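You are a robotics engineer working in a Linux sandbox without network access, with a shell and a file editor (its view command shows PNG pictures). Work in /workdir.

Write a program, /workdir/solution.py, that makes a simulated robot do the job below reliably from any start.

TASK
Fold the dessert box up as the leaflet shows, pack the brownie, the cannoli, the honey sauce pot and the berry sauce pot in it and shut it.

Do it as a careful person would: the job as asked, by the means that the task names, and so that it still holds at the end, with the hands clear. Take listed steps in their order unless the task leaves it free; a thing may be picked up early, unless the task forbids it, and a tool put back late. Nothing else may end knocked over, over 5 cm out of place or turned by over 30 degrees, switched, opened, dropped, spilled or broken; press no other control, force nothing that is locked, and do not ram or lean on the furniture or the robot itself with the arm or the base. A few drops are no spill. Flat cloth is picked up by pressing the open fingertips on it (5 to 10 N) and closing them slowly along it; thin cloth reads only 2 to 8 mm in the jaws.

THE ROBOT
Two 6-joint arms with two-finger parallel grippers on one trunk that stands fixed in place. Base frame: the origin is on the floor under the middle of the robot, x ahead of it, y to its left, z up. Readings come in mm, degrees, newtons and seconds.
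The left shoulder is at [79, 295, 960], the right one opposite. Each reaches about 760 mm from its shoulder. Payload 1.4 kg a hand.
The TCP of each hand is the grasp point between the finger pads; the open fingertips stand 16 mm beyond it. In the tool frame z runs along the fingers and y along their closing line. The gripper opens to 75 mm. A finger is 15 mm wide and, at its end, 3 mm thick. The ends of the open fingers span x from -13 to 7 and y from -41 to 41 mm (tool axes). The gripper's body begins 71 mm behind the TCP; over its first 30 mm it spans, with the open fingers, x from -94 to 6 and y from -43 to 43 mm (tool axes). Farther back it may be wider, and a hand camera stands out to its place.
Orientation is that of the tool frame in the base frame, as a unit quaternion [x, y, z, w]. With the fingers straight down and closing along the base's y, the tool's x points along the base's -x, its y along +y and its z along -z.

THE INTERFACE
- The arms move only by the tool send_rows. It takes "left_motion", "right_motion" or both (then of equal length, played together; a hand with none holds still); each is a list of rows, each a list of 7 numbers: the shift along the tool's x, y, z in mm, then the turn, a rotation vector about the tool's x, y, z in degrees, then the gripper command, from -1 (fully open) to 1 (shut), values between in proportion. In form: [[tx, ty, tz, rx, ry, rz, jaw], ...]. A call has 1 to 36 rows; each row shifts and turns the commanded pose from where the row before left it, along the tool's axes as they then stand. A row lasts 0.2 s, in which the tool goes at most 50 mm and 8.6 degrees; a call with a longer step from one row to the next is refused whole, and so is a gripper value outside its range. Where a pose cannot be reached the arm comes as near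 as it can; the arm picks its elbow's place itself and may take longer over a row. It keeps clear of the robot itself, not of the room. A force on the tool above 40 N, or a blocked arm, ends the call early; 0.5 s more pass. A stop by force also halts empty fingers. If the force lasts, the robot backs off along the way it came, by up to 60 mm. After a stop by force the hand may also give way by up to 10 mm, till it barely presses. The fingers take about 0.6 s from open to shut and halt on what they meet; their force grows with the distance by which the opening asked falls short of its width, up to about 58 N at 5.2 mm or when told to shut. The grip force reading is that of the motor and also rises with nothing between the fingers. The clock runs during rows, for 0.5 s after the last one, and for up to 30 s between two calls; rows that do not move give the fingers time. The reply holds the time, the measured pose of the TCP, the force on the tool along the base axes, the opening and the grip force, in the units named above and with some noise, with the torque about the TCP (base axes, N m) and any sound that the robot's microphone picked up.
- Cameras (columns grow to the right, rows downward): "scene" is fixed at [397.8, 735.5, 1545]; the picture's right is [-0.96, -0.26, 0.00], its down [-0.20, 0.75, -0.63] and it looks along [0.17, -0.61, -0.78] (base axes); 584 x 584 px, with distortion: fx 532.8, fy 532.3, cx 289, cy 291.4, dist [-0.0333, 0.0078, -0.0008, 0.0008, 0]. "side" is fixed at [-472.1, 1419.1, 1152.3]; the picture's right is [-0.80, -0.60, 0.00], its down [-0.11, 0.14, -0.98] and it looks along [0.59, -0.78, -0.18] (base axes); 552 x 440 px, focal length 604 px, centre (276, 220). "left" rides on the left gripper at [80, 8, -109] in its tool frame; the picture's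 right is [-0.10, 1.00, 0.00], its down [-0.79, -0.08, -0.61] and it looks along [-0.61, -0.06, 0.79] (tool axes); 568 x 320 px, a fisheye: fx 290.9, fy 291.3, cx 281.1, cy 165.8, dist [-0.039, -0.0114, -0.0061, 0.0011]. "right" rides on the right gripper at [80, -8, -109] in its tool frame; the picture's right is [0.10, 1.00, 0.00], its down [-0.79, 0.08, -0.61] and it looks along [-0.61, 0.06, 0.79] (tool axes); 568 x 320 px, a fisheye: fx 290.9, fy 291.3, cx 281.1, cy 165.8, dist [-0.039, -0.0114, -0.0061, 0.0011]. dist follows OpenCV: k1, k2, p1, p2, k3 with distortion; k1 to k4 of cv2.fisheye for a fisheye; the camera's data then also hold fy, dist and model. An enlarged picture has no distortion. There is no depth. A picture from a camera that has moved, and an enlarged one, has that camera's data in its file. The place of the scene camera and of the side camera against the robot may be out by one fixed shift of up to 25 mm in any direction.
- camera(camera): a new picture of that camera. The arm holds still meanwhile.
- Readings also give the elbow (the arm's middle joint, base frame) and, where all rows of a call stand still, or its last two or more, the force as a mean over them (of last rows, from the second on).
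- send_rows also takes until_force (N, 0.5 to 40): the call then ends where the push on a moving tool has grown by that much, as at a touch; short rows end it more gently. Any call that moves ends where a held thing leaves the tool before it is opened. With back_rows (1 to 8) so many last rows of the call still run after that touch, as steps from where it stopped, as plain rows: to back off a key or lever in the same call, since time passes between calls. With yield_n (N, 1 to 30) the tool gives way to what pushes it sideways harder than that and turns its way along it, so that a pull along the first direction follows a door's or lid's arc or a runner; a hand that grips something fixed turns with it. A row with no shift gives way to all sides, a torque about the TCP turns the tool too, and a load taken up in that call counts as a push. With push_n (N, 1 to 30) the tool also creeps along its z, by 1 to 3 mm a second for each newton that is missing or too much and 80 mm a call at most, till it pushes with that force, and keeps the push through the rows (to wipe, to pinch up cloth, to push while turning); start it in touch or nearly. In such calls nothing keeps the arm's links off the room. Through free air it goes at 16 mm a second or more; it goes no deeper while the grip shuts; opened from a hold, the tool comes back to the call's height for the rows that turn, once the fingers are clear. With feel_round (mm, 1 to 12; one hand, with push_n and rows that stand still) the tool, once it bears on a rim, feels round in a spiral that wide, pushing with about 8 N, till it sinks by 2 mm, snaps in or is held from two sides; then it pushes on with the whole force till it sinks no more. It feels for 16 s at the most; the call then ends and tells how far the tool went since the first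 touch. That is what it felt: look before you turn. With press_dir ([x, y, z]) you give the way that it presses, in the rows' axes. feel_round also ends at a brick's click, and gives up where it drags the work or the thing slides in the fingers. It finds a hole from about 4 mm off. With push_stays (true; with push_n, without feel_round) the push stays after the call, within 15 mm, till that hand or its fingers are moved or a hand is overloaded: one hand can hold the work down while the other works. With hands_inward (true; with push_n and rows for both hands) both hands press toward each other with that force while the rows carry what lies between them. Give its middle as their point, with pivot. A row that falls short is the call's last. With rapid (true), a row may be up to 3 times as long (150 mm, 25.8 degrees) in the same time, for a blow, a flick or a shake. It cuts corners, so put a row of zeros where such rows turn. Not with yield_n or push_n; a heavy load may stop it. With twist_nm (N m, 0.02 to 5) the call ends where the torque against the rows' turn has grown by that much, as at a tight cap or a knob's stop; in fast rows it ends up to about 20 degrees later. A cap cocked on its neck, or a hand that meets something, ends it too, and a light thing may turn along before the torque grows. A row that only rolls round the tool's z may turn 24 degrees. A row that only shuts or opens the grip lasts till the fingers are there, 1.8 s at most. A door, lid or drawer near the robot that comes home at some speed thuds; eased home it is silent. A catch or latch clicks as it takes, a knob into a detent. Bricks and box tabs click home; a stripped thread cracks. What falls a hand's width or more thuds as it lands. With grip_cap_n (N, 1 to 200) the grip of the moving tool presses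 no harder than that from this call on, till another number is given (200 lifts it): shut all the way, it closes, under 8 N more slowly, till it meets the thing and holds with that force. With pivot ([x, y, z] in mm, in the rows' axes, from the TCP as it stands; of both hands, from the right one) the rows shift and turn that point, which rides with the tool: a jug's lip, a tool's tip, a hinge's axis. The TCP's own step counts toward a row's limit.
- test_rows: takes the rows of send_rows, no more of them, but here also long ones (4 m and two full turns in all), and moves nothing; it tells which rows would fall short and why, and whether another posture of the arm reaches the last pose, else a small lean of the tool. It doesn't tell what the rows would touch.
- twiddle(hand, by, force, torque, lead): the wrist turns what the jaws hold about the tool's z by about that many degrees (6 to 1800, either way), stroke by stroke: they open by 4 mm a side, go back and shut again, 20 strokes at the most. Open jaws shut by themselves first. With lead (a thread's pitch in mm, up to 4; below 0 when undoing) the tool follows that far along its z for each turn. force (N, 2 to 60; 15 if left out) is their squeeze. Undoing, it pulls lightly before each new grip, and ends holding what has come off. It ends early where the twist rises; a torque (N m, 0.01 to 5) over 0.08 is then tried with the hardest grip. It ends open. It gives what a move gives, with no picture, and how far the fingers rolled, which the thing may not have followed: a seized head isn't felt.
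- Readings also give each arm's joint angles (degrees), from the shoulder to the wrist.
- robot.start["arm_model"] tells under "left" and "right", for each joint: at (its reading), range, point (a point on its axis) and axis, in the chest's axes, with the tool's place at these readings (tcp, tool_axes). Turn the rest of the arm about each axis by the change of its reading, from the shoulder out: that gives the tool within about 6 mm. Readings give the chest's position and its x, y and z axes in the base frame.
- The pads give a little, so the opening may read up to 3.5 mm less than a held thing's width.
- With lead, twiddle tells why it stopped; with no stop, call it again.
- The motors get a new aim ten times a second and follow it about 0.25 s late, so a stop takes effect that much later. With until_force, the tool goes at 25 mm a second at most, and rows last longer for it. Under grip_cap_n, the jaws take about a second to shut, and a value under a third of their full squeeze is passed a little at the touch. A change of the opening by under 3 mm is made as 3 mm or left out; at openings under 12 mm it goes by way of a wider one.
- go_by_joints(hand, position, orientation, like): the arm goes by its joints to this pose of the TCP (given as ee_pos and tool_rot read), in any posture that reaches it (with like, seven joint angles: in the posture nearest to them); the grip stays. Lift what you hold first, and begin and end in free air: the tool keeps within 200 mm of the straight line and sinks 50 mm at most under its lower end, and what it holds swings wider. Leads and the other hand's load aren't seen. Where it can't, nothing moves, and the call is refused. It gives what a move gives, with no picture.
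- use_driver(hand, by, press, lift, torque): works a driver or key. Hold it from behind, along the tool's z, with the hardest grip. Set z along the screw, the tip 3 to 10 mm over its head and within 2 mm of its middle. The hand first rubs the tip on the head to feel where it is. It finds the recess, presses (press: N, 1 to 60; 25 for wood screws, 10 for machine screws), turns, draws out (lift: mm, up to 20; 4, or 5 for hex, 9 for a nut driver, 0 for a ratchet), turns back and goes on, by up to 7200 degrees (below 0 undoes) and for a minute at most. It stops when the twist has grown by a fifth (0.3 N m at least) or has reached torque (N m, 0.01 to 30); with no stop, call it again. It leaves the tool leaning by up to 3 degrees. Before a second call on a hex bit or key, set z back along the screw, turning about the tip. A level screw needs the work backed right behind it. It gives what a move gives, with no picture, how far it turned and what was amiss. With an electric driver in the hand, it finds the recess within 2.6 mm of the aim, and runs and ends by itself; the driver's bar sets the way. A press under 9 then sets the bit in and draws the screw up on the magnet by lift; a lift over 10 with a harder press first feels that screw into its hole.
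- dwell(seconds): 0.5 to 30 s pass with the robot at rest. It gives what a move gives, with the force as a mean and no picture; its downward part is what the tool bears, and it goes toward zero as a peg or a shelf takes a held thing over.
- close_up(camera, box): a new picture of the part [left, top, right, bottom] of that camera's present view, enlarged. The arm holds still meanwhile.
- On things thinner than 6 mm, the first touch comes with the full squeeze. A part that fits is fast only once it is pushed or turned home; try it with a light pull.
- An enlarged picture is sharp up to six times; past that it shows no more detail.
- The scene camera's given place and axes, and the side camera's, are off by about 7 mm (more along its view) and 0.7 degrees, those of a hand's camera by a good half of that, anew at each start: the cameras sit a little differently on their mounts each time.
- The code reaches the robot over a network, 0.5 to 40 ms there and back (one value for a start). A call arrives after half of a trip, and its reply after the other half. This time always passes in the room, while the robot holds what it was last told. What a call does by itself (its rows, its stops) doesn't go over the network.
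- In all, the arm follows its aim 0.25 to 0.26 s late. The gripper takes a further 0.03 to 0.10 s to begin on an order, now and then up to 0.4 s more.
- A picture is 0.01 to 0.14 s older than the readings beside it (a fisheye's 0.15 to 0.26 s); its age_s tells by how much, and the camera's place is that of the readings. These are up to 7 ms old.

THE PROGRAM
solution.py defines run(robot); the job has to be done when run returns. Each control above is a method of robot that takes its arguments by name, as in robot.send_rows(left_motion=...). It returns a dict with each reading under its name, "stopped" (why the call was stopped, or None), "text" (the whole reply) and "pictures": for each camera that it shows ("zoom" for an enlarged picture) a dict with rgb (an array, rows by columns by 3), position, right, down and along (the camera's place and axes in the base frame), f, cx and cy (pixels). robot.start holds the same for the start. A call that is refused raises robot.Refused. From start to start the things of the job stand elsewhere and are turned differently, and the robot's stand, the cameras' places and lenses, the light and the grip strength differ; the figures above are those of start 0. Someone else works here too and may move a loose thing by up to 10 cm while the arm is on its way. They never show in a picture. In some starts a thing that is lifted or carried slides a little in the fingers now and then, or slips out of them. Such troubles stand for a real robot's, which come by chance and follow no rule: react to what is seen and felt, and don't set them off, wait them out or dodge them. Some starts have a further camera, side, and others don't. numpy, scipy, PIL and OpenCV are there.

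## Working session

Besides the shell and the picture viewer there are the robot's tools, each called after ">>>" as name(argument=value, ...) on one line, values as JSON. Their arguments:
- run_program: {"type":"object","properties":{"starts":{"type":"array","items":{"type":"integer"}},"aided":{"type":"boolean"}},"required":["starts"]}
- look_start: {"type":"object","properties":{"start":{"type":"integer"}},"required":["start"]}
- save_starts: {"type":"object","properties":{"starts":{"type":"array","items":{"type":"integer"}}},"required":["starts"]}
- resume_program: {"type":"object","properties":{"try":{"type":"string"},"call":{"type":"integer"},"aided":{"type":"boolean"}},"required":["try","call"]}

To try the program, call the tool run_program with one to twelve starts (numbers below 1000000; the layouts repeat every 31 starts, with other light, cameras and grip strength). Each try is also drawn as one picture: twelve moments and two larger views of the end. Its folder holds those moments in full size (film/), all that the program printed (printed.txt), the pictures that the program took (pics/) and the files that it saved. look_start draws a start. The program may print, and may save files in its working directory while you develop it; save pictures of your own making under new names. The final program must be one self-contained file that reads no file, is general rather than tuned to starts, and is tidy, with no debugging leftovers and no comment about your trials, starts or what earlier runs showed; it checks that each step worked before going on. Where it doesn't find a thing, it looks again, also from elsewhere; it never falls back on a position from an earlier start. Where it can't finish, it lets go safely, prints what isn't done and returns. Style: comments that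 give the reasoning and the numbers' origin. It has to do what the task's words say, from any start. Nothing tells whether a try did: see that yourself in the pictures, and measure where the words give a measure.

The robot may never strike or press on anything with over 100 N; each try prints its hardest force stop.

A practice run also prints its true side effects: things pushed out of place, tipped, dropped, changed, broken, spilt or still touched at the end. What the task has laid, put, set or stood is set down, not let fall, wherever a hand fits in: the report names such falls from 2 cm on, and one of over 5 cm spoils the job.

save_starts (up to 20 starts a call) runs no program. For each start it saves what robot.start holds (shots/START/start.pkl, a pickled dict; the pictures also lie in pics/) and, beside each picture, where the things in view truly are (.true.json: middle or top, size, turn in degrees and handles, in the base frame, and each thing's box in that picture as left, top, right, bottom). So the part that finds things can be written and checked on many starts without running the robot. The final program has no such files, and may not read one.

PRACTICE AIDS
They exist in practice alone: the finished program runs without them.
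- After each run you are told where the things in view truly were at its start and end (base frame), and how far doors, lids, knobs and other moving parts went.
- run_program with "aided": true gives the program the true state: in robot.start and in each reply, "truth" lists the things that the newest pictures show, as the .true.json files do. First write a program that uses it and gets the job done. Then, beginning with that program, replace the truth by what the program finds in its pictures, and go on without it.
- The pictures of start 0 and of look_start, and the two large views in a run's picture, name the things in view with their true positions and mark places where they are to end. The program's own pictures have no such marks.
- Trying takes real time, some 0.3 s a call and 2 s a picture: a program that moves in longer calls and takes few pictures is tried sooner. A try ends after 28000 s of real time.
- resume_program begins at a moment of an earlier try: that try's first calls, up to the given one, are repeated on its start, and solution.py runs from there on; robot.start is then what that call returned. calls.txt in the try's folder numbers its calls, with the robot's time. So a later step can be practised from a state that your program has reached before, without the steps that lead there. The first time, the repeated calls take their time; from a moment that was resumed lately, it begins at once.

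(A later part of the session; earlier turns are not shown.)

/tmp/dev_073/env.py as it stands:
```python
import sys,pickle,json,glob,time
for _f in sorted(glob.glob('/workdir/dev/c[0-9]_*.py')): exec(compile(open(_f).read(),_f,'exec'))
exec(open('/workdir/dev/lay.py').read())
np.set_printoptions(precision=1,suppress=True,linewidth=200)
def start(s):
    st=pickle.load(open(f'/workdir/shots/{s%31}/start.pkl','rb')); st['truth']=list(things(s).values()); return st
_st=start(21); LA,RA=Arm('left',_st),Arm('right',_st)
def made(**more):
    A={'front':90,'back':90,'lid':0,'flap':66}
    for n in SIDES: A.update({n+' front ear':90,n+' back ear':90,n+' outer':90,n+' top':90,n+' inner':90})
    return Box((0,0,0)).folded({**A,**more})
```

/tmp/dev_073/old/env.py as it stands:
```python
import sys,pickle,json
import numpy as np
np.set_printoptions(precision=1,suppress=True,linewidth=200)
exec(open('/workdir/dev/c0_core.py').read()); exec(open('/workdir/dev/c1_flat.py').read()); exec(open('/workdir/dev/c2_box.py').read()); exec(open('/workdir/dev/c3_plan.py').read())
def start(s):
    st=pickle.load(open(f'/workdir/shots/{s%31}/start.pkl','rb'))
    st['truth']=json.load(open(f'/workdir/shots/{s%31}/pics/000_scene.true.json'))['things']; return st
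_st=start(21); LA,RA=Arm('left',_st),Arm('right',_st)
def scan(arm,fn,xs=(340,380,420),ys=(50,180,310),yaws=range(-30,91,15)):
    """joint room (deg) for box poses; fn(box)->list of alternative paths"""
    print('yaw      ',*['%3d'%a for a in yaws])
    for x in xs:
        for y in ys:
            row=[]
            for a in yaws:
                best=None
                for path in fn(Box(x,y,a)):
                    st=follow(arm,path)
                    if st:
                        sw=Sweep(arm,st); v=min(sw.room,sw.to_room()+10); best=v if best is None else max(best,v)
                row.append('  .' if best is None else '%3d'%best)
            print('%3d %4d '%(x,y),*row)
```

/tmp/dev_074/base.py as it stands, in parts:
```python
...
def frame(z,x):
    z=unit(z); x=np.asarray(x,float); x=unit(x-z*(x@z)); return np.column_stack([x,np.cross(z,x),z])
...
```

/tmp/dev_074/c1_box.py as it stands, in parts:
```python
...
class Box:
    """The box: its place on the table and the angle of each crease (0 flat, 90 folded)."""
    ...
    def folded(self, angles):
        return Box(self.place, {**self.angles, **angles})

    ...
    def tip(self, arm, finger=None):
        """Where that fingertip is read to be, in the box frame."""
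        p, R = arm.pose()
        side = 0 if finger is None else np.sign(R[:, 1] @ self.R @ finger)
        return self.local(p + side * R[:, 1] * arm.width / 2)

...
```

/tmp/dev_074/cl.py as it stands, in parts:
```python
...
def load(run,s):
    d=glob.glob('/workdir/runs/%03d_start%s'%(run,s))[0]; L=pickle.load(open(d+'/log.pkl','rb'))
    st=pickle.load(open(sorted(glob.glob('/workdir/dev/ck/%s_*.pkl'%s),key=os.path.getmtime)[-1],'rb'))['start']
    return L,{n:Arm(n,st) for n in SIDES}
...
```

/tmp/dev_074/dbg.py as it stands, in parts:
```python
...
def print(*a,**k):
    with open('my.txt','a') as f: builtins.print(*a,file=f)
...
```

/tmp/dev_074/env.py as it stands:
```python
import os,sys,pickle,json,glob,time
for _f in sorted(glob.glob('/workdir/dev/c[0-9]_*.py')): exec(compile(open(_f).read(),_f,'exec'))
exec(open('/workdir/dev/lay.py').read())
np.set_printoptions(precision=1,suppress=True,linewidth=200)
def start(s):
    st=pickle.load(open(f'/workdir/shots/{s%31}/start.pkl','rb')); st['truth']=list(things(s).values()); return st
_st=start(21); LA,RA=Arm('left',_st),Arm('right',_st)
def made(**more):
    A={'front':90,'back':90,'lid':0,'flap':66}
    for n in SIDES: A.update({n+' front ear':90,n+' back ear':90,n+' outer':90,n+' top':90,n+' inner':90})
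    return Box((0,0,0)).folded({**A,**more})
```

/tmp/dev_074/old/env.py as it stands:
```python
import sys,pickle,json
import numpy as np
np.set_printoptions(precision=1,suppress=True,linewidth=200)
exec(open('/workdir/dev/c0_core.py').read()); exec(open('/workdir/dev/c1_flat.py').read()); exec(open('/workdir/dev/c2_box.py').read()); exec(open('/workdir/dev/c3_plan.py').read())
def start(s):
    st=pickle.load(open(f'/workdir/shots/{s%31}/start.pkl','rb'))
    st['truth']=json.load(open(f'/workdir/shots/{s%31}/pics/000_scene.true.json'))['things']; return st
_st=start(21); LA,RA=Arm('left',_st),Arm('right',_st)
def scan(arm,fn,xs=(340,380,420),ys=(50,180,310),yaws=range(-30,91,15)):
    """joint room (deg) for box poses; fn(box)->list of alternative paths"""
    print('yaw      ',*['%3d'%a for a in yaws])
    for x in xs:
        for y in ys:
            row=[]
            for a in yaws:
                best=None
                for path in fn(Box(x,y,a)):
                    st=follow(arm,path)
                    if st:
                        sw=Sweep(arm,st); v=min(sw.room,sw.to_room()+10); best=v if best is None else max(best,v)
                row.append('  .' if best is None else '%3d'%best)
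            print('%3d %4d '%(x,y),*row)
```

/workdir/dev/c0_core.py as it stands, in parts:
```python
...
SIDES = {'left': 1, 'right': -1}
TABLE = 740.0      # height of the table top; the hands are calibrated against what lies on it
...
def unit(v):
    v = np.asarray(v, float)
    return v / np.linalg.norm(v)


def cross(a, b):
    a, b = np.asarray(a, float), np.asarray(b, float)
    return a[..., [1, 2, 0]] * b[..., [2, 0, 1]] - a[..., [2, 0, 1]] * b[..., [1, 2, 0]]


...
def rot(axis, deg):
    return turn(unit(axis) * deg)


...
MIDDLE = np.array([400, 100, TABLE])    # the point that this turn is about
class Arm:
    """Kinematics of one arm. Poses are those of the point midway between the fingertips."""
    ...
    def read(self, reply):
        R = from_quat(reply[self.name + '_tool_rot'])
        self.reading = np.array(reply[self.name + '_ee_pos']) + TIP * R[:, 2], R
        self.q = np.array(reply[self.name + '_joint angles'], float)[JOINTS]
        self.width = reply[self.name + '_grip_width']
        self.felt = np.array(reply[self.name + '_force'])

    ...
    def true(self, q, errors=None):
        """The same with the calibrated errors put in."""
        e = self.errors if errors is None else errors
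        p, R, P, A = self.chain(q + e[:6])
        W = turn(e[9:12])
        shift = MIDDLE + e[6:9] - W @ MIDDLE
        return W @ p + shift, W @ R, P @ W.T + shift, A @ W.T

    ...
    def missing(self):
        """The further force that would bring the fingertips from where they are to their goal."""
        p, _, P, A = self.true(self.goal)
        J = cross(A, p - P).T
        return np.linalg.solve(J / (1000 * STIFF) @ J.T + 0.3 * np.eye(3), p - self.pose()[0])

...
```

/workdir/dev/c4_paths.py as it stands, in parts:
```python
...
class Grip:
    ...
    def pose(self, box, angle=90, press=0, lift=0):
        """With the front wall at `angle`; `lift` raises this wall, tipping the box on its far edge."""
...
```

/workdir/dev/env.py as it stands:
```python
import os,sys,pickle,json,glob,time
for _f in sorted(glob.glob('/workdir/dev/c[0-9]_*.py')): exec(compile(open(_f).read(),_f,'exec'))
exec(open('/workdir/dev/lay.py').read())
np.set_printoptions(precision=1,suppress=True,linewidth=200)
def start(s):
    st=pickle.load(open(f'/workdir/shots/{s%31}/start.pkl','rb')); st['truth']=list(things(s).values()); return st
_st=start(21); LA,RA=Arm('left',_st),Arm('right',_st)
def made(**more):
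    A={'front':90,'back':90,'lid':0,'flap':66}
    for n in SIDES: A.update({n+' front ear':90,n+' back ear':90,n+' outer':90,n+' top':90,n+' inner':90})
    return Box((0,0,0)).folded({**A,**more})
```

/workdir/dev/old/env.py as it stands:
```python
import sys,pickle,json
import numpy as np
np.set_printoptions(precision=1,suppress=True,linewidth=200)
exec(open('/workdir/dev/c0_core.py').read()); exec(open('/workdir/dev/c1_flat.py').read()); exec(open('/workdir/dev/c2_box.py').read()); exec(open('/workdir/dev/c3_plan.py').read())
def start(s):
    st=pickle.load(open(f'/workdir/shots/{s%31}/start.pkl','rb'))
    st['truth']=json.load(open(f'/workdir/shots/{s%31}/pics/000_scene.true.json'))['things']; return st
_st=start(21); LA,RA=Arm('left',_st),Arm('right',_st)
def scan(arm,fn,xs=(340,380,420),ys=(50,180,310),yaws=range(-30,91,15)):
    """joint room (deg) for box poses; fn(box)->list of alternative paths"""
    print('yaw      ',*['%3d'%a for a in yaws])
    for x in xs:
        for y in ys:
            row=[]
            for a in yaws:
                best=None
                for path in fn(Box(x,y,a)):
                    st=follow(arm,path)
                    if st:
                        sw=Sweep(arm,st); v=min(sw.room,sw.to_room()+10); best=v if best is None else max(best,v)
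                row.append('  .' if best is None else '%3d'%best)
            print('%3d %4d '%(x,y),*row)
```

```bash
cd /workdir; cat > /tmp/w4.py <<'E'
exec(open('/workdir/dev/env.py').read())
for s in (120,93,100):
    d='/workdir/runs/075_start%d'%s
    L=pickle.load(open(d+'/log.pkl','rb')); sp=glob.glob('/workdir/dev/ck/%s_*.pkl'%s); st=pickle.load(open(sp[0],'rb'))['start'] if sp else start(s)
    A={n:Arm(n,st) for n in SIDES}; groups=[]
    for e in L:
        if e['where'][0][0]=='urge':
            if not groups or e['n']-groups[-1][-1]['n']>1: groups.append([])
            groups[-1].append(e)
    for g in groups[:2]+(groups[4:5] if s==100 else []):
        n=max(SIDES,key=lambda n:g[0]['arms'][n][2]); arm=A[n]
        print(s,n,g[0]['n'])
        for e in g:
            t=e['box']; T=e['T']; box=Box((*(rot(Z,T[2])@(np.array([*t[:2],TABLE])-MIDDLE)+MIDDLE)[:2]+T[:2],t[3]+T[2])).folded(e['angles'])
            arm.goal,arm.force,arm.gap,arm.errors=e['arms'][n]; arm.read(e['r']); R,tt=box.frame(n+' wing'); p=(box(box.tip(arm,-X))-tt)@R
            m=arm.missing(); f=arm.force[:3]; u=unit(f); ax=R[:,0]; rad=unit(cross(ax,u)); rad*=np.sign(rad@R[:,1]*arm.side)
            dp=arm.true(arm.goal)[0]-arm.pose()[0]
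            print('  w%5.1f L%5.1f B%5.1f box %s d%3.0f h%3.0f o%3.0f f%.1f missing t%5.1f r%5.1f a%5.1f  miss mm t%5.1f r%5.1f a%5.1f tip %s'%(e['angles'][n+' wing'],e['angles']['lid'],e['angles']['back'],np.round(t,1),arm.side*p[1]-92,p[0]-128,-p[2],np.linalg.norm(f),m@u,m@rad,m@ax,dp@u,dp@rad,dp@ax,np.round(box.tip(arm,-X))))
E
python3 /tmp/w4.py
```

```text
120 left 441
  w 12.9 L-12.3 B 89.4 box [432.  82. 742.   5.   0.] d 31 h 52 o -4 f2.2 missing t -0.8 r -0.4 a  0.8  miss mm t -5.2 r -1.3 a  7.0 tip [ 67. 122. 118.]
  w 41.4 L-12.3 B 89.4 box [432.  82. 742.   5.   0.] d 36 h 50 o -5 f2.5 missing t -1.7 r -2.1 a -0.1  miss mm t -8.2 r -3.6 a  8.3 tip [ 50. 116. 120.]
  w 57.3 L-12.3 B 89.4 box [432.  82. 742.   5.   0.] d 40 h 49 o -8 f3.0 missing t -1.1 r -1.5 a  0.3  miss mm t -7.5 r -4.2 a  8.8 tip [ 39. 108. 121.]
  w 60.1 L-12.3 B 89.4 box [432.  82. 742.   5.   0.] d 42 h 50 o -9 f5.0 missing t  0.2 r -1.1 a  0.6  miss mm t -0.2 r -4.9 a  9.1 tip [ 37. 106. 123.]
  w 86.3 L-12.3 B 89.4 box [432.  82. 742.   5.   1.] d 45 h 49 o  1 f5.2 missing t  0.0 r -0.6 a  0.9  miss mm t -0.9 r -5.0 a  9.6 tip [ 32.  98. 123.]
  w118.4 L -3.1 B 89.4 box [432.  82. 741.   5.   0.] d 48 h 64 o  5 f5.2 missing t -3.4 r -0.8 a  0.3  miss mm t-16.2 r-12.3 a  1.3 tip [ 23.  75. 132.]
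  w124.8 L -5.2 B 89.4 box [432.  82. 741.   5.   0.] d 44 h 66 o  2 f4.5 missing t -3.3 r -0.4 a  0.5  miss mm t-11.4 r -7.3 a -2.4 tip [ 34.  70. 135.]
  w138.6 L -5.8 B 89.4 box [432.  82. 741.   5.   0.] d 36 h 53 o  1 f1.5 missing t -0.5 r -0.0 a  0.3  miss mm t -1.0 r -0.2 a  0.6 tip [ 46.  67. 121.]
120 right 501
  w 29.2 L -0.5 B 90.2 box [504.  57. 741.  -1.   0.] d 37 h 45 o  4 f2.2 missing t -1.0 r -0.8 a  1.3  miss mm t -8.8 r -3.8 a 14.2 tip [  50. -127.  111.]
  w 49.4 L -0.5 B 90.2 box [504.  57. 741.  -2.   0.] d 40 h 45 o  3 f2.3 missing t -1.3 r -1.9 a  0.4  miss mm t -9.0 r -6.4 a 13.4 tip [  37. -121.  110.]
  w 66.6 L -0.5 B 90.2 box [504.  57. 741.  -2.   0.] d 42 h 46 o  3 f3.0 missing t -0.8 r -1.6 a  0.3  miss mm t -6.6 r -6.4 a 10.8 tip [  27. -113.  112.]
  w 93.9 L -0.5 B 90.2 box [504.  57. 741.  -2.   0.] d 54 h 47 o  4 f5.0 missing t -2.6 r -1.3 a  0.6  miss mm t-20.8 r-10.2 a 12.2 tip [  9. -94. 113.]
  w 45.2 L -0.5 B 90.2 box [504.  57. 741.  -2.   0.] d 35 h 52 o-53 f5.0 missing t -3.4 r -2.0 a  0.1  miss mm t-25.6 r-14.7 a  7.1 tip [  3. -80. 118.]
  w 45.2 L -1.6 B 90.2 box [504.  57. 741.  -2.   0.] d 27 h 64 o-53 f5.0 missing t -2.9 r -1.4 a -0.8  miss mm t-19.2 r-11.9 a -6.8 tip [ 10. -75. 130.]
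  w 45.2 L -1.6 B 90.2 box [504.  57. 741.  -2.   0.] d 16 h 64 o-47 f4.5 missing t -3.4 r -0.1 a -0.1  miss mm t-12.8 r -5.9 a -7.2 tip [ 22. -71. 130.]
  w 34.7 L -2.9 B 90.2 box [504.  58. 741.  -1.   0.] d -8 h 66 o-38 f1.5 missing t -0.7 r -0.5 a -1.9  miss mm t -6.5 r -2.7 a-15.6 tip [ 41. -65. 133.]
93 left 530
  w 12.2 L-12.8 B 89.2 box [464. 116. 742.  40.   0.] d 36 h 52 o -6 f2.2 missing t -1.0 r -1.4 a  0.1  miss mm t -5.1 r -2.8 a  6.8 tip [ 66. 126. 118.]
  w 46.0 L-12.8 B 89.2 box [464. 116. 742.  40.   0.] d 39 h 51 o -1 f2.3 missing t -1.6 r -2.0 a -0.3  miss mm t -7.1 r -2.6 a  5.8 tip [ 51. 119. 122.]
  w 60.2 L-12.8 B 89.2 box [464. 116. 742.  40.   0.] d 42 h 54 o -4 f3.0 missing t -1.1 r -2.3 a -0.6  miss mm t -6.0 r -2.7 a  2.1 tip [ 41. 111. 127.]
  w 68.4 L-12.8 B 89.2 box [464. 116. 742.  40.   0.] d 45 h 53 o -2 f5.0 missing t  0.1 r -2.3 a -0.3  miss mm t -1.2 r -3.8 a  4.6 tip [ 36. 108. 127.]
  w 94.9 L-12.8 B 89.2 box [464. 116. 742.  40.   0.] d 48 h 51 o  7 f5.1 missing t -1.5 r  0.0 a  1.1  miss mm t -5.1 r -4.8 a  6.9 tip [ 30.  97. 126.]
  w112.1 L -7.0 B 89.2 box [465. 116. 741.  40.   0.] d 48 h 67 o  7 f5.0 missing t -3.5 r -0.5 a  0.4  miss mm t-12.9 r -8.5 a -5.7 tip [ 26.  81. 138.]
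  w117.4 L -9.5 B 89.2 box [465. 116. 741.  40.   0.] d 44 h 65 o  5 f4.5 missing t -3.2 r -0.4 a  0.3  miss mm t -7.2 r -4.7 a -5.8 tip [ 35.  78. 137.]
  w142.8 L-10.1 B 89.2 box [465. 116. 741.  40.   0.] d 32 h 55 o  3 f1.5 missing t -0.9 r  0.2 a -0.1  miss mm t -3.2 r  2.2 a -3.4 tip [ 53.  69. 123.]
93 right 578
  w 16.1 L -6.4 B 90.4 box [422. 116. 742.  -5.   0.] d 34 h 48 o -3 f2.2 missing t -0.8 r -0.9 a  0.8  miss mm t -6.1 r -3.8 a 11.1 tip [  57. -124.  114.]
  w 50.3 L -6.4 B 90.4 box [421. 116. 742.  -5.   0.] d 38 h 46 o -1 f2.5 missing t -1.5 r -1.0 a  0.6  miss mm t-10.6 r -3.9 a 12.1 tip [  40. -116.  114.]
  w 61.1 L -6.4 B 90.4 box [421. 116. 742.  -5.   0.] d 40 h 46 o -2 f3.0 missing t -0.7 r -0.1 a  0.9  miss mm t -4.8 r -4.4 a 10.5 tip [  33. -111.  115.]
  w 90.7 L -6.4 B 90.4 box [421. 116. 742.  -5.   0.] d 49 h 51 o  4 f5.0 missing t -2.0 r -0.8 a  0.6  miss mm t-13.1 r -7.0 a  7.9 tip [ 20. -97. 121.]
  w103.5 L -6.4 B 90.4 box [421. 116. 741.  -5.   0.] d 57 h 52 o  6 f5.0 missing t -2.4 r -1.9 a  0.4  miss mm t-16.6 r-12.1 a  6.7 tip [ 12. -85. 123.]
  w 51.1 L -6.8 B 90.4 box [421. 116. 741.  -5.   0.] d 32 h 64 o-50 f5.0 missing t -3.5 r -0.7 a -0.0  miss mm t-16.9 r-11.2 a -6.9 tip [ 16. -74. 135.]
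  w 51.1 L -6.8 B 90.4 box [421. 116. 741.  -5.   0.] d 21 h 64 o-45 f4.5 missing t -3.5 r -0.0 a  0.2  miss mm t-10.0 r -4.7 a -7.3 tip [ 28. -71. 134.]
  w 30.4 L-11.5 B 90.4 box [421. 117. 741.  -5.   0.] d-11 h 64 o-37 f1.5 missing t -0.1 r -0.0 a -2.0  miss mm t -6.4 r -1.0 a-15.9 tip [ 51. -64. 134.]
100 left 515
  w 12.5 L -7.0 B 89.7 box [406.  82. 742.  11.   0.] d 31 h 52 o -3 f2.2 missing t -1.0 r -0.4 a  0.9  miss mm t -6.9 r -0.8 a  7.7 tip [ 63. 122. 118.]
  w 41.3 L -7.0 B 89.7 box [405.  81. 742.  12.   0.] d 33 h 51 o -1 f2.3 missing t -1.8 r -2.3 a -0.2  miss mm t -9.8 r -3.6 a  8.5 tip [ 49. 117. 119.]
  w 55.9 L -7.0 B 89.7 box [404.  81. 742.  12.   0.] d 35 h 49 o -4 f3.0 missing t -1.0 r -1.2 a  0.5  miss mm t -7.6 r -4.5 a  9.0 tip [ 40. 109. 118.]
  w 71.8 L -7.0 B 89.7 box [404.  81. 742.  12.   0.] d 38 h 50 o -2 f5.0 missing t -0.7 r -0.3 a  1.0  miss mm t -5.6 r -5.0 a  9.0 tip [ 34. 103. 120.]
  w 96.3 L -7.0 B 89.7 box [404.  81. 742.  12.   0.] d 44 h 54 o  2 f5.0 missing t -1.4 r -1.7 a -0.2  miss mm t-10.5 r -7.6 a  5.1 tip [ 27.  91. 125.]
  w110.0 L -4.5 B 89.7 box [404.  81. 741.  12.   0.] d 47 h 58 o  2 f5.0 missing t -3.5 r -0.2 a  0.8  miss mm t-13.1 r-11.0 a  2.5 tip [ 24.  79. 127.]
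  w118.6 L -7.3 B 89.7 box [404.  81. 741.  12.   0.] d 46 h 60 o -0 f4.5 missing t -4.9 r  0.0 a  1.1  miss mm t-11.7 r -7.7 a -1.4 tip [ 32.  71. 130.]
  w132.6 L -8.8 B 89.7 box [404.  81. 741.  12.   0.] d 38 h 48 o -2 f1.5 missing t -1.5 r -0.6 a  1.1  miss mm t -1.5 r -2.8 a  3.0 tip [ 45.  65. 117.]
100 right 573
  w 28.8 L -3.5 B 90.3 box [415. 101. 741.  -7.   0.] d 32 h 49 o  5 f2.2 missing t -0.3 r  0.5 a  1.3  miss mm t -6.1 r -1.6 a  9.9 tip [  56. -123.  115.]
  w 52.7 L -3.5 B 90.3 box [415. 101. 741.  -7.   0.] d 38 h 47 o  2 f2.8 missing t -1.4 r -0.8 a  0.5  miss mm t-10.0 r -3.8 a 10.3 tip [  38. -117.  114.]
  w 65.9 L -3.5 B 90.3 box [415. 101. 741.  -7.   0.] d 40 h 48 o  2 f3.3 missing t -0.6 r  0.4 a  1.0  miss mm t -4.3 r -3.6 a  8.2 tip [  31. -111.  116.]
  w 92.1 L -3.5 B 90.3 box [415. 101. 741.  -7.   0.] d 51 h 53 o  3 f5.0 missing t -2.8 r  0.2 a  0.9  miss mm t-16.5 r -6.3 a  5.3 tip [ 16. -95. 121.]
  w 45.9 L -3.5 B 90.3 box [415. 101. 741.  -7.   0.] d 35 h 57 o-49 f5.0 missing t -3.7 r -0.9 a  0.6  miss mm t-21.5 r-11.6 a  2.1 tip [  9. -82. 125.]
  w 45.9 L -4.4 B 90.3 box [415. 101. 741.  -7.   0.] d 26 h 66 o-51 f5.0 missing t -4.5 r  0.1 a  0.3  miss mm t-17.7 r -9.0 a -9.0 tip [ 15. -74. 135.]
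  w 45.9 L -4.4 B 90.3 box [415. 101. 741.  -7.   0.] d 16 h 66 o-45 f4.5 missing t -3.8 r  0.2 a  0.2  miss mm t-10.5 r -2.5 a -9.3 tip [ 27. -72. 134.]
  w 32.1 L -8.8 B 90.3 box [415. 101. 741.  -7.   0.] d-12 h 64 o-36 f1.5 missing t -0.9 r -0.1 a -1.6  miss mm t -7.9 r -2.3 a-14.8 tip [ 50. -63. 132.]
100 right 646
  w 36.5 L -3.2 B 89.3 box [406.  99. 741. -19.   0.] d 37 h 50 o  2 f2.2 missing t -1.7 r -0.1 a  0.6  miss mm t-12.4 r -0.4 a  9.1 tip [  49. -123.  116.]
  w 54.1 L -3.2 B 89.3 box [406.  99. 741. -19.   0.] d 40 h 50 o  1 f1.8 missing t -1.8 r -1.6 a  0.1  miss mm t-10.3 r -3.2 a  7.4 tip [  37. -118.  117.]
  w 70.6 L -3.2 B 89.3 box [406.  99. 742. -19.   0.] d 44 h 51 o  2 f3.0 missing t -1.3 r -1.2 a  0.3  miss mm t -8.1 r -3.8 a  5.4 tip [  28. -110.  119.]
  w 91.0 L -3.2 B 89.3 box [406.  99. 742. -19.   0.] d 53 h 59 o  3 f5.0 missing t -2.7 r -0.8 a  0.3  miss mm t-16.7 r -5.9 a -0.2 tip [ 16. -95. 128.]
  w100.1 L -3.2 B 89.3 box [406.  99. 741. -19.   0.] d 55 h 59 o  3 f5.0 missing t -3.3 r  0.1 a  0.9  miss mm t-15.4 r -7.7 a -0.3 tip [ 14. -87. 128.]
  w103.1 L -3.2 B 89.3 box [405.  99. 741. -19.   0.] d 49 h 62 o  2 f5.0 missing t -1.8 r -0.3 a  0.1  miss mm t -7.1 r -5.4 a -4.1 tip [ 20. -84. 130.]
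  w110.7 L -6.8 B 89.3 box [405.  99. 741. -19.   0.] d 48 h 62 o  1 f4.5 missing t -2.2 r -0.1 a -0.1  miss mm t -5.3 r -2.1 a -7.1 tip [ 28. -78. 133.]
  w136.0 L -7.3 B 89.3 box [406.  99. 741. -19.   0.] d 35 h 53 o  1 f1.5 missing t -0.9 r  0.2 a -0.0  miss mm t -2.9 r  2.5 a -2.8 tip [ 46. -68. 121.]
```

```bash
cd /workdir; cp -r dev /tmp/dev_075 2>/dev/null & ls /tmp/dev_074 | head -30; sed -n '/^class Grip/,/^DIP/p' /tmp/dev_074/c4_paths.py; grep -n "def holder" -A5 /tmp/dev_074/c6_job.py; sed -n '/def arrange(self/,/front wall and back/p' /tmp/dev_074/c6_job.py; grep -n "def crowding" -A10 dev/c*.py; cat dev/c3_plan.py
```

```text
base.py
c0_core.py
c1_box.py
c2_flat.py
c2_gfit.py
c3_plan.py
c4_paths.py
c4_wares.py
c5_see.py
c6_job.py
ck
ck_old
ckj.py
cl.py
dbg.py
ds.py
edit.py
env.py
ev.py
ev2.sh
evs.py
evv.py
evw.py
fake.py
hist.py
jq.py
kin.py
lay.py
lf.py
lg.py
class Grip:
    """A pinch on the front wall, or on the finished right wall, by which the box is held and slid."""

    def __init__(self, arm, wall, side, along, at, height=30):
        self.arm, self.wall, self.side, self.along, self.at, self.height = arm, wall, side, along, at, height

    def __repr__(self):
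        return str((self.arm.name, self.wall, self.side, self.along, self.at))

    def pose(self, box, angle=90, press=0, lift=0):
        """With the front wall at `angle`; `lift` raises this wall, tipping the box on its far edge."""
        force = -press * Z
        if self.wall == 'front':
            W = rot(Y, angle - 90)
            R = W @ rot(X, self.along) @ astride(-X, 0, self.side)
            p = np.array([-64, self.at, CARD / 2]) + W @ (self.height * Z)
            return box.pose(p + [128 - np.sqrt(128 ** 2 - lift ** 2), 0, lift], R, 0, None, force)
        # The moment moves the centre of pressure 60 mm in, or the left side would stand free.
        W, foot = rot(X, lift / 8), np.array([0, -104, 0])
        p = foot + W @ (np.array([self.at, -100, self.height]) - foot)
        R = W @ rot(Y, -self.along) @ astride(-Y, 0, -1)
        return box(p), box.R @ R, 0, np.r_[box.R @ force, box.R @ (-60 * press * X)]

    def approach(self, box):
        """Above the wall, astride it, and shut. A wall that leans out is taken more upright than it
        stands, so that the lower finger scoops it up."""
        angle = box.angles['front'] if self.wall == 'front' else 90
        shut = self.pose(box, min(90, angle + 24))
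        p = self.pose(box, min(90, angle + 8))[0] if angle < 70 else self.pose(box, min(90, angle))[0]
        around = p, shut[1], 50 if angle < 70 else 38, NO_FORCE
        return [drawn_back(around, 65), around, shut]

    def locate(self, box):
        """The box where the hand says that it is."""
        p, R = self.arm.pose()
        normal = box.R[:, 0 if self.wall == 'front' else 1]
        felt = R[:, 1] * np.sign(R[:, 1] @ normal)
        yaw = box.place[2] + (azimuth(felt) - azimuth(normal) + 180) % 360 - 180
        if self.wall == 'front':
            box = box.folded({'front': 90 - np.degrees(np.arcsin(felt[2]))})
        shift = p - self.pose(box.at((0, 0, yaw)), box.angles['front'])[0]
        return box.at((*shift[:2], yaw))


def grips(arm, wall):
    """Pinches that lean the hand away from the other one; the front wall's middle has a notch."""
    if wall == 'right':
        return [(abs(a - 35) / 10 + abs(x + 20) / 20, Grip(arm, wall, -1, a, x, 33))
                for a in (25, 35, 45) for x in (-15, -25, -35)]
    return [(abs(a - 25) / 10 + abs(y - 35) / 10, Grip(arm, wall, k, -arm.side * a, arm.side * y, 33))
            for k in (1, -1) for a in (0, 15, 25, 35, -15) for y in (35, 50, 65)]


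DIP = -4.5      # a stroke begins at this angle, which presses the outer finger on the table
302:    def holder(self, arm):
303-        """The hand and the wall that hold the box while this arm works on its own side."""
304-        return self.other(arm), 'front' if arm is self.right else 'right'
305-
306-    def plan_ear(self, arm, wall, box, beside):
307-        if wall == 'front':
    def arrange(self, liked, work, holder=None, wall='front', angle=90):
        """Get the box to a place where `work(box, beside)` finds a good plan. There it is pressed
        on the table by the holder's pinch, or left to stand."""
        kept = self.grip if self.grip and (self.grip.arm, self.grip.wall) == (holder, wall) else None

        def rate(box):
            def held(grip):
                return [grip.pose(box, 90, 20)] + ([] if kept else [grip.approach(box)[1], grip.pose(box, lift=55)])
            if kept:
                hold = self.choose(holder, [(0, kept)], held)
                return min(hold.score, work(box, hold.sweep).score) if hold.score > -30 else hold.score, kept
            plan = work(box, None)
            if not holder or plan.score < -30:
                return plan.score, None
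            boxes = [box, box.folded({'lid': 8})] if self.packed else [box]     # its wings take the lid forward
            hold = self.choose(holder, grips(holder, wall), held, plan.sweep, boxes, UPPER)
            return min(plan.score, hold.score), hold.option
        place, grip = self.site(np.array(liked), rate)
        if not holder:
            return self.bring(place)
        if not kept:
            self.release()
            if self.plan_fetch([(0, grip)], self.route(place)).score < 0:
                self.bring(place)
            self.take(grip)
        far = np.abs(place - self.box.place).max() > 1
        if far:
            self.carry(self.route(place))
        if far or not kept or abs(self.box.angles['front'] - angle) > 5 or not holder.force.any():
            self.move({holder: [grip.pose(self.box, angle, 19)]}, 60, wait=1)
            self.expect({'front': angle})
            self.sense()

    # ------------------------------------------------------------ front wall and back wall
dev/c3_plan.py:88:def crowding(arm, step, distance):
dev/c3_plan.py-89-    """How far the hand, at this step of a path, falls short of keeping 12 mm from something."""
dev/c3_plan.py-90-    p, R, gap, _ = step
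dev/c3_plan.py-91-    balls = hand_balls(gap, arm.side)
dev/c3_plan.py-92-    return max(0, 12 - (distance(balls[:, :3] @ R.T + p) - balls[:, 3]).min())
dev/c3_plan.py-93-
dev/c3_plan.py-94-
dev/c3_plan.py-95-def parked(arm):
dev/c3_plan.py-96-    """A pose out of the other arm's way and out of the view of the box."""
dev/c3_plan.py-97-    return np.array([270, arm.side * 430, TABLE + 200]), rot(Z, arm.side * 20) @ DOWN
dev/c3_plan.py-98-


# ---------------------------------------------------------------- planning

ARM_GAP = 22    # the robot's own check between the arms is this much wider than my balls at worst
AMPLE = 20      # more clearance than this counts no more
Plan = namedtuple('Plan', 'score option sweep')


class Sweep:
    """All the balls of an arm along its way, given as (joint readings, gap, force) steps."""

    def __init__(self, arm, steps):
        def balls(poses):
            each = [arm_balls(arm, *pose) for pose in poses]
            return np.vstack([b[0] for b in each]), np.concatenate([b[1] for b in each])
        self.arm, self.steps = arm, steps
        real = [step[:2] for step in steps]
        aimed = [(q + arm.lead(q, force), gap) for q, gap, force in steps if force.any()]
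        self.centres, self.radii = balls(real)
        self.claimed = balls(real + aimed) if aimed else (self.centres, self.radii)     # the robot checks the aims
        self.room = min(arm.room(q) for q, _ in real + aimed)

    def to_arm(self, other):
        (a, r), (b, s) = self.claimed, other.claimed
        return (cdist(a, b) - r[:, None] - s).min() - ARM_GAP

    def to_box(self, box, panels=PANELS, thicker=0):
        """Clearance from these panels; balls up to radius `thicker` (the fingers' ends) may touch."""
        use = self.radii > thicker
        return (box.distance(self.centres[use], panels) - self.radii[use]).min()

    def to_room(self, table, above=0):
        """Clearance of the hand's body from the table top, and of all from the things on it and
        from the robot's own shelf (x under 160, z from 800 to 865)."""
        x, _, z = self.centres.T
        shelf = np.hypot(np.maximum(x - 160, 0), np.maximum(np.abs(z - 832) - 33, 0)) - 17
        top = np.where((self.radii > 9) | (above > 0), z - TABLE - above - 5, np.inf)
        things = table.clearance(self.centres) + 5 if table else np.inf
        return (np.minimum(np.minimum(shelf, top), things) - self.radii).min()


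def resting(arm):
    return Sweep(arm, [(arm.goal, arm.gap, arm.force)])


def together(*plans):
    """Several plans of one arm as one."""
    score = min(plan.score for plan in plans)
    if score == -np.inf:
        return Plan(score, None, None)
    steps = [step for plan in plans for step in plan.sweep.steps]
    return Plan(score, [plan.option for plan in plans], Sweep(plans[0].sweep.arm, steps))


def reach(arm, p, R):
    """Joint readings for a pose, or None."""
    away = p - arm.points[0]
    for roll in (50, -50):
        seed = np.array([0, 30, 85, 60, 90, roll], float)
        seed[0] = arm.at[0] + np.sign(arm.axes[0, 2]) * (azimuth(away) - azimuth(arm.points[3] - arm.points[0]))
        q = arm.solve(p, R, seed)
        if q is not None:
            return q


def follow(arm, path, q=None):
    """Steps (joint readings, gap, force) at the poses of a path, or None where one is out of reach."""
    steps = []
    for p, R, gap, force in path:
        q = reach(arm, p, R) if q is None else arm.solve(p, R, q)
        if q is None:
            return None
        steps.append((q, gap, force))
    return steps


def ends(parts):
    return [part[-1] for part in parts]


def drawn_back(step, by):
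    """The same step of a path, farther back along the fingers."""
    p, R, gap, _ = step
    return p - by * R[:, 2], R, gap, NO_FORCE


def crowding(arm, step, distance):
    """How far the hand, at this step of a path, falls short of keeping 12 mm from something."""
    p, R, gap, _ = step
    balls = hand_balls(gap, arm.side)
    return max(0, 12 - (distance(balls[:, :3] @ R.T + p) - balls[:, 3]).min())


def parked(arm):
    """A pose out of the other arm's way and out of the view of the box."""
    return np.array([270, arm.side * 430, TABLE + 200]), rot(Z, arm.side * 20) @ DOWN


class Planner(Rig):
    """Chooses postures, ways through the air and places for the box."""

    def __init__(self, robot):
        super().__init__(robot)
        self.box = self.table = self.grip = None
        # What has failed would fail again in the same way. So these options and places of the box,
        # from the earlier tries at the present step, cost more.
        self.options, self.places = [], []

    def busy(self, arm):
        return arm.force.any() or len(arm.load) or self.grip and self.grip.arm is arm

    def choose(self, arm, options, path, beside=None, boxes=(), panels=PANELS, things=True):
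        """The best of these (price, option) pairs: its path keeps farthest from the joints' limits,
        the room, the other arm (`beside`) and these panels of the boxes. A score of 0 means just clear."""
        best = Plan(-np.inf, None, None)
        options = [(price + 5 * self.options.count(repr(option)), option) for price, option in options]
        for price, option in sorted(options, key=lambda pair: pair[0]):
            if AMPLE - price <= best.score:
                break
            steps = follow(arm, path(option))
            if steps is None:
                continue
            sweep = Sweep(arm, steps)
            score = min(AMPLE, 2 * (sweep.room - 6), sweep.to_room(things and self.table))
            if beside and score - price > best.score:
                score = min(score, sweep.to_arm(beside))
            for box in boxes:
                if score - price > best.score:
                    score = min(score, sweep.to_box(box, panels, 4) + (10 if len(boxes) == 1 else 0))
            if score - price > best.score:
                best = Plan(score - price, option, sweep)
        return best

    def site(self, liked, rate):
        """The best place for the box near the liked one, and the option that `rate` gave there.
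        The box stays where it is if that will do."""
        stride = np.array([15, 20, 6])
        places = np.array([self.box.place] + [liked + stride * v for v in product(range(-4, 7), range(-6, 10), range(-5, 6))])
        price = 0.7 * np.linalg.norm((places - liked) / stride, axis=1)
        price[0] = -8
        for tried in self.places[1:]:
            price += 20 * (np.linalg.norm((places - tried) / stride, axis=1) < 2)
        hope, enough = np.full(len(places), 12.0), 12.0
        best, rated = (-np.inf, None, None), 0
        while rated < 60:
            i = (hope - price).argmax()
            if hope[i] - price[i] <= best[0] + 1:
                break
            score, option = self.table.room_for(self.box.at(places[i])) - 10, None
            steep = 25
            if score - price[i] > best[0] + 1 and score > -12:
                reached, option = rate(self.box.at(places[i]))
                steep = steep if score < reached else 8
                score, rated = min(score, enough, max(reached, -30)), rated + 1
                if reached > -30 and score - price[i] > best[0]:
                    best = score - price[i], places[i], option
            # A place is hardly much better than its neighbour, which spares rating most of them.
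            hope = np.minimum(hope, score + steep * np.linalg.norm((places - places[i]) / stride, axis=1))
            hope[i] = -np.inf
        if best[1] is None:
            raise Failed('no place for the box is in reach')
        return best[1:]

    def route(self, place):
        """The box on its way to a place: straight there, or in a bow that keeps it off the other things."""
        def way(bow):
            return [self.box.at(self.box.place + t * (place - self.box.place) + 4 * t * (1 - t) * bow)
                    for t in np.linspace(0, 1, 9)]

        def merit(bow):
            return min(15, *map(self.table.room_for, way(bow)[1:-1])) - 0.03 * np.linalg.norm(bow)
        bows = [np.array(v) for v in product((0, -25, 25), (0, 30, 60), (0, -10, 10))]
        return way(bows[0] if merit(bows[0]) == 15 else max(bows, key=merit))

    def travel(self, arm, pose, wait=0):
        """Bring a hand through free air to a pose, round the box and the other arm."""
        gap = pose[2] if len(pose) > 2 else arm.gap
        q, idle = reach(arm, *pose[:2]), self.other(arm)
        if q is None:
            raise Failed('the %s arm does not reach %s' % (arm.name, np.round(pose[0])))
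        if not self.busy(idle) and Sweep(arm, [(q, gap, NO_FORCE)]).to_arm(resting(idle)) < 10:
            self.park(idle)
        other = resting(idle)
        if arm.lost:
            self.regain(arm)

        def clearance(q):
            sweep = Sweep(arm, [(q, g, NO_FORCE) for g in {arm.gap, gap}])
            return min(sweep.to_arm(other) + 15, sweep.to_box(self.box), sweep.to_room(self.table, 20) + 15)
        nodes = [arm.goal, q, reach(arm, *parked(arm))]
        for end in nodes[:2]:
            p, R = arm.true(end)[:2]
            home, aside = unit((arm.points[0] - p) * [1, 1, 0]), arm.side * Y
            for shift in (-70 * R[:, 2], 70 * Z, 150 * Z, 100 * Z + 90 * home, 190 * Z + 90 * home,
                          100 * Z + 130 * aside, 130 * aside + 60 * home):
                nodes.append(arm.solve(p + shift, R, end))
        nodes = [n for n in nodes if n is not None]
        slack = [min(25, clearance(n)) for n in nodes[:2]] + [25] * len(nodes)
        length = cdist(*[np.array(nodes) * [8, 7, 5, 3, 3, 2]] * 2)     # roughly mm at the hand
        cost, checked = length + 30, set()
        while True:     # shortest route; its legs are looked at only when they are wanted
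            before = dijkstra(cost, indices=1, return_predecessors=True)[1]
            route = [0]
            while route[-1] != 1:
                route.append(before[route[-1]])
            legs = [leg for leg in zip(route, route[1:]) if leg not in checked]
            if not legs:
                break
            for i, j in legs:
                t = np.linspace(0, 1, int(length[i, j] / 25) + 3)[1:-1]
                wanted = np.minimum(22, np.interp(t, [0, 0.3, 0.7, 1], [slack[i], 22, 22, slack[j]])) - 3
                line = nodes[i] + t[:, None] * (nodes[j] - nodes[i])
                short = max(w - clearance(v) for w, v in zip(wanted, line))
                cost[i, j] = cost[j, i] = length[i, j] + 30 + 100 * max(short, 0)
                checked |= {(i, j), (j, i)}
        self.swing(arm, [nodes[i] for i in route[1:]], gap, wait)

    def park(self, arm):
        if np.linalg.norm(arm.true(arm.goal)[0] - parked(arm)[0]) > 5:
            self.travel(arm, parked(arm))
```

```bash
cd /workdir; for s in 93 115 98 99 100 120; do echo == $s; grep -n "spot\|pinch\|caught\|blocked\|leant" runs/075_start$s/my.txt | cut -c1-120 | head -60; done | head -220
```

```text
== 93
13:  !! 99 curl stopped in row 5 (left hand): the arm was blocked (hand on something outside); the commanded pose is now
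14:  !! 100 curl stopped in row 6 (left hand): the arm was blocked (hand on something outside); the commanded pose is no
15:  !! 101 curl stopped in row 6 (left hand): the arm was blocked (hand on something outside); the commanded pose is no
16:  !! 102 curl stopped in row 6 (left hand): the arm was blocked (hand on something outside); the commanded pose is no
17:  !! 103 curl stopped in row 6 (left hand): the arm was blocked (hand on something outside); the commanded pose is no
18:trying again: stopped in row 6 (left hand): the arm was blocked (hand on something outside); the commanded pose is no
55:   spot 40 canno scene 0.63  [-3. -3.  0.] 2
56:   spot 40 brown scene 0.40 NO [  47. -223.    0.] 20
57:   spot 40 berry scene 0.93  [-3. -2.  0.] 
58:   spot 40 honey scene 0.63 NO [138. -32.   0.] 
59:   spot 41 brown right 0.63  [-6. -1.  0.] -4
60:   spot 41 honey right 0.88  [-5. -1.  0.] 
63:   spot 44 brown right 0.69  [-6.  1.  0.] 0
64:   spot 45 brown right 0.51  [-8. -0.  0.] 4
67:   spot 47 canno right 0.84  [-4. -0.  0.] 0
68:   spot 48 canno right 0.72  [-3.  2.  0.] -2
71:   spot 50 honey right 0.93  [-2. -3.  0.] 
72:   spot 51 honey right 0.94  [-3. -4.  0.] 
75:   spot 53 berry right 0.92  [-7. -3.  0.] 
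76:   spot 54 berry right 0.92  [-9. -2.  0.] 
84:trying again: the hand has caught on the box
== 115
13:  !! 113 raise_back stopped in row 6 (right hand): the arm was blocked (hand on something outside); the commanded pos
14:  !! 114 raise_back stopped in row 5 (right hand): the arm was blocked (hand on something outside); the commanded pos
15:  !! 115 raise_back stopped in row 5 (right hand): the arm was blocked (hand on something outside); the commanded pos
16:  !! 116 raise_back stopped in row 6 (right hand): the arm was blocked (hand on something outside); the commanded pos
17:  !! 117 raise_back stopped in row 5 (right hand): the arm was blocked (hand on something outside); the commanded pos
18:trying again: stopped in row 5 (right hand): the arm was blocked (hand on something outside); the commanded pose is n
23:  !! 152 raise_back stopped in row 6 (right hand): the arm was blocked (hand on something outside); the commanded pos
24:  !! 153 raise_back stopped in row 5 (right hand): the arm was blocked (hand on something outside); the commanded pos
58:   spot 39 honey scene 0.93  [-0. -0.  0.] 
59:   spot 39 brown scene 0.80  [ 1. -3.  0.] 0
60:   spot 39 berry scene 0.82  [-1. -1.  0.] 
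61:   spot 39 canno scene 0.60 NO [3. 1. 0.] 2
62:   spot 40 canno right 0.44 NO [-151.    9.    0.] -66
63:   spot 41 canno right 0.33 NO [-147.   -6.    0.] -30
64:   spot 42 canno right 0.52 NO [ 1. -4.  0.] 6
65:   spot 43 canno right 0.49 NO [-144.   15.    0.] -52
66:   spot 44 canno right 0.17 NO [-66.  33.   0.] -78
67:   spot 45 canno right 0.31 NO [ -6. -66.   0.] 84
70:   spot 47 honey scene 0.93  [-0. -0.  0.] 
71:   spot 47 brown scene 0.81  [ 1. -3.  0.] 0
72:   spot 47 berry scene 0.82  [-1. -1.  0.] 
73:   spot 47 canno scene 0.60 NO [3. 1. 0.] 2
74:   spot 48 canno right 0.48 NO [  5. -13.   0.] -8
75:   spot 49 canno right 0.50 NO [-162.    4.    0.] -10
76:   spot 50 canno right 0.55 NO [  5. -19.   0.] 0
77:   spot 51 canno right 0.45 NO [-459.  165.    0.] -6
78:   spot 52 canno right 0.17 NO [-471.  149.    0.] -8
79:   spot 53 canno right 0.46 NO [-157.   20.    0.] -34
80:   spot 54 canno right 0.32 NO [-52. -72.   0.] 86
83:   spot 56 honey scene 0.93  [-0. -0.  0.] 
84:   spot 56 brown scene 0.78  [ 1. -3.  0.] 0
85:   spot 56 berry scene 0.85  [-1. -1.  0.] 
86:   spot 56 canno scene 0.60 NO [3. 1. 0.] 2
87:   spot 57 canno right 0.57 NO [-0.  4.  0.] 0
88:   spot 58 canno right 0.57 NO [1. 4. 0.] -8
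89:   spot 59 canno right 0.09 NO [-372. -501.    0.] -18
90:   spot 60 canno right 0.31 NO [  5. -30.   0.] -44
91:   spot 61 canno right 0.20 NO [-116.  145.    0.] 36
92:   spot 62 canno right 0.08 NO [-372. -501.    0.] -10
95:   spot 64 honey scene 0.93  [-0. -0.  0.] 
96:   spot 64 brown scene 0.78  [ 1. -2.  0.] 0
97:   spot 64 berry scene 0.84  [-1. -1.  0.] 
98:   spot 64 canno scene 0.60 NO [3. 1. 0.] 2
99:   spot 65 canno right 0.44 NO [-150.   10.    0.] -66
100:   spot 66 canno right 0.32 NO [-147.   -6.    0.] -30
101:   spot 67 canno right 0.52 NO [ 2. -3.  0.] 2
102:   spot 68 canno right 0.49 NO [-144.   15.    0.] -52
103:   spot 69 canno right 0.10 NO [-66.  30.   0.] -78
104:   spot 70 canno right 0.30 NO [ -7. -67.   0.] 84
107:   spot 72 honey scene 0.92  [-0. -0.  0.] 
108:   spot 72 brown scene 0.79  [ 1. -3.  0.] 0
109:   spot 72 berry scene 0.84  [-1. -1.  0.] 
110:   spot 72 canno scene 0.60 NO [3. 1. 0.] 2
111:   spot 73 canno right 0.49 NO [  5. -16.   0.] -8
112:   spot 74 canno right 0.50 NO [-162.    4.    0.] -10
113:   spot 75 canno right 0.56 NO [  5. -17.   0.] 0
114:   spot 76 canno right 0.45 NO [-459.  165.    0.] -6
115:   spot 77 canno right 0.17 NO [-471.  150.    0.] -8
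116:   spot 78 canno right 0.46 NO [-159.   20.    0.] -34
117:   spot 79 canno right 0.29 NO [-56. -71.   0.] 88
== 98
37:   spot 31 brown scene 0.37 NO [  40. -211.  -12.] -38
38:   spot 31 berry scene 0.20 NO [179. 228. -12.] 
39:   spot 31 canno scene 0.77  [ 0. -1.  0.] 2
40:   spot 31 honey scene 0.61 NO [146.   2.   0.] 
41:   spot 32 brown right 0.69  [-2. -0.  0.] 2
42:   spot 32 honey right 0.64 NO [-1. -2.  0.] 
43:   spot 32 berry right 0.48 NO [-1. -5.  0.] 
44:   spot 33 honey right 0.87  [ 1. -3.  0.] 
45:   spot 33 berry right 0.87  [-0. -4.  0.] 
48:   spot 36 brown right 0.90  [-2.  4.  0.] -2
49:   spot 37 brown right 0.87  [-2. -0.  0.] 0
52:   spot 39 canno right 0.75  [ 0. -5.  0.] 0
53:   spot 40 canno right 0.67  [ 0. -4.  0.] 0
56:   spot 42 honey right 0.94  [ 1. -3.  0.] 
57:   spot 43 honey right 0.91  [-1. -3.  0.] 
60:   spot 45 berry right 0.94  [-1. -2.  0.] 
61:   spot 46 berry right 0.91  [-3. -2.  0.] 
70:trying again: the hand has caught on the box
72:  !! 526 arrange stopped in row 4 (left hand): the arm was blocked; the commanded pose is now the measured one
73:  !! 527 arrange stopped in row 5 (left hand): the arm was blocked; the commanded pose is now the measured one
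74:  !! 528 arrange stopped in row 5 (left hand): the arm was blocked; the commanded pose is now the measured one
75:  !! 529 arrange stopped in row 5 (left hand): the arm was blocked; the commanded pose is now the measured one
76:  !! 530 arrange stopped in row 5 (left hand): the arm was blocked; the commanded pose is now the measured one
77:trying again: stopped in row 5 (left hand): the arm was blocked; the commanded pose is now the measured one
89:  !! 618 arrange stopped in row 5 (left hand): the arm was blocked; the commanded pose is now the measured one
== 99
19:  !! 163 carry the right forearm leant on something, up to 21 N
20:  !! 164 release the right forearm leant on something, up to 20 N
43:   spot 36 berry scene 0.92  [ 4. -5.  0.] 
44:   spot 36 canno scene 0.54 NO [-141.    3.    0.] 21
45:   spot 36 brown scene 0.13 NO [263.  42.   0.] 31
46:   spot 36 honey scene 0.96  [ 4. -3.  0.] 
47:   spot 37 canno right 0.46 NO [-15.  16.   0.] 23
48:   spot 37 brown right 0.63  [-2. -0.  0.] 1
49:   spot 38 canno right 0.86  [-0.  1.  0.] 1
52:   spot 41 brown right 0.87  [-0.  2.  0.] 1
53:   spot 42 brown right 0.87  [-0. -0.  0.] 1
56:   spot 44 canno right 0.79  [-0.  7.  0.] 1
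57:   spot 45 canno right 0.73  [-0. 12.  0.] 1
60:   spot 47 honey right 0.91  [ 2. -4.  0.] 
61:   spot 48 honey right 0.96  [ 2. -3.  0.] 
64:   spot 50 berry right 0.89  [-0. -4.  0.] 
65:   spot 51 berry right 0.90  [-1. -3.  0.] 
74:trying again: the hand has caught on the box
== 100
15:  !! 116 curl stopped in row 5 (left hand): the arm was blocked (hand on something outside); the commanded pose is no
16:  !! 117 curl stopped in row 6 (left hand): the arm was blocked (hand on something outside); the commanded pose is no
17:  !! 119 curl stopped in row 1 (left hand): the arm was blocked (hand on something outside); the commanded pose is no
49:   spot 39 brown scene 0.82  [-2. -2.  0.] -2
50:   spot 39 canno scene 0.60 NO [-0. -3.  0.] -6
51:   spot 39 honey scene 0.78  [ 2. -4.  0.] 
52:   spot 39 berry scene 0.18 NO [-136.    6.  -12.] 
53:   spot 40 canno right 0.89  [-4. -2.  0.] 0
54:   spot 40 berry right 0.63  [-5. -2.  0.] 
55:   spot 41 brown right 0.88  [-6. -3.  0.] 0
56:   spot 42 brown right 0.89  [-7. -3.  0.] 2
59:   spot 44 canno right 0.76  [-3. -4.  0.] -2
60:   spot 45 canno right 0.71  [-2. -4.  0.] -2
63:   spot 47 honey right 0.90  [-3. -2.  0.] 
64:   spot 48 honey right 0.93  [-3. -1.  0.] 
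67:   spot 50 berry right 0.95  [-7. -1.  0.] 
68:   spot 51 berry right 0.94  [-6. -4.  0.] 
72:   spot 53 berry scene 0.16 NO [-128.   36.  -12.] 
73:   spot 54 berry right 0.85  [-5. -0.  0.] 
74:   spot 55 berry right 0.96  [-5. -1.  0.] 
75:   spot 56 berry right 0.94  [-6. -2.  0.] 
== 120
41:   spot 33 brown scene 0.79  [-4. -1.  0.] -3
42:   spot 33 canno scene 0.57 NO [ -6. -16.   0.] 5
43:   spot 33 berry scene 0.90  [-5. -4.  0.] 
44:   spot 33 honey scene 0.95  [-3. -3.  0.] 
45:   spot 34 canno right 0.51 NO [-2. 20.  0.] -7
46:   spot 35 canno right 0.88  [-1. -2.  0.] -1
47:   spot 36 brown right 0.77  [-4. -0.  0.] 3
48:   spot 37 brown right 0.58  [-6. -2.  0.] 1
51:   spot 39 canno right 0.84  [-2. -1.  0.] -1
52:   spot 40 canno right 0.78  [-2. -0.  0.] -1
55:   spot 42 honey right 0.95  [-4. -3.  0.] 
56:   spot 43 honey right 0.95  [-5. -2.  0.] 
59:   spot 45 berry right 0.94  [-6. -5.  0.] 
60:   spot 46 berry right 0.92  [-7. -5.  0.] 
68:trying again: the pinch on the left wall is 0 mm wide
```

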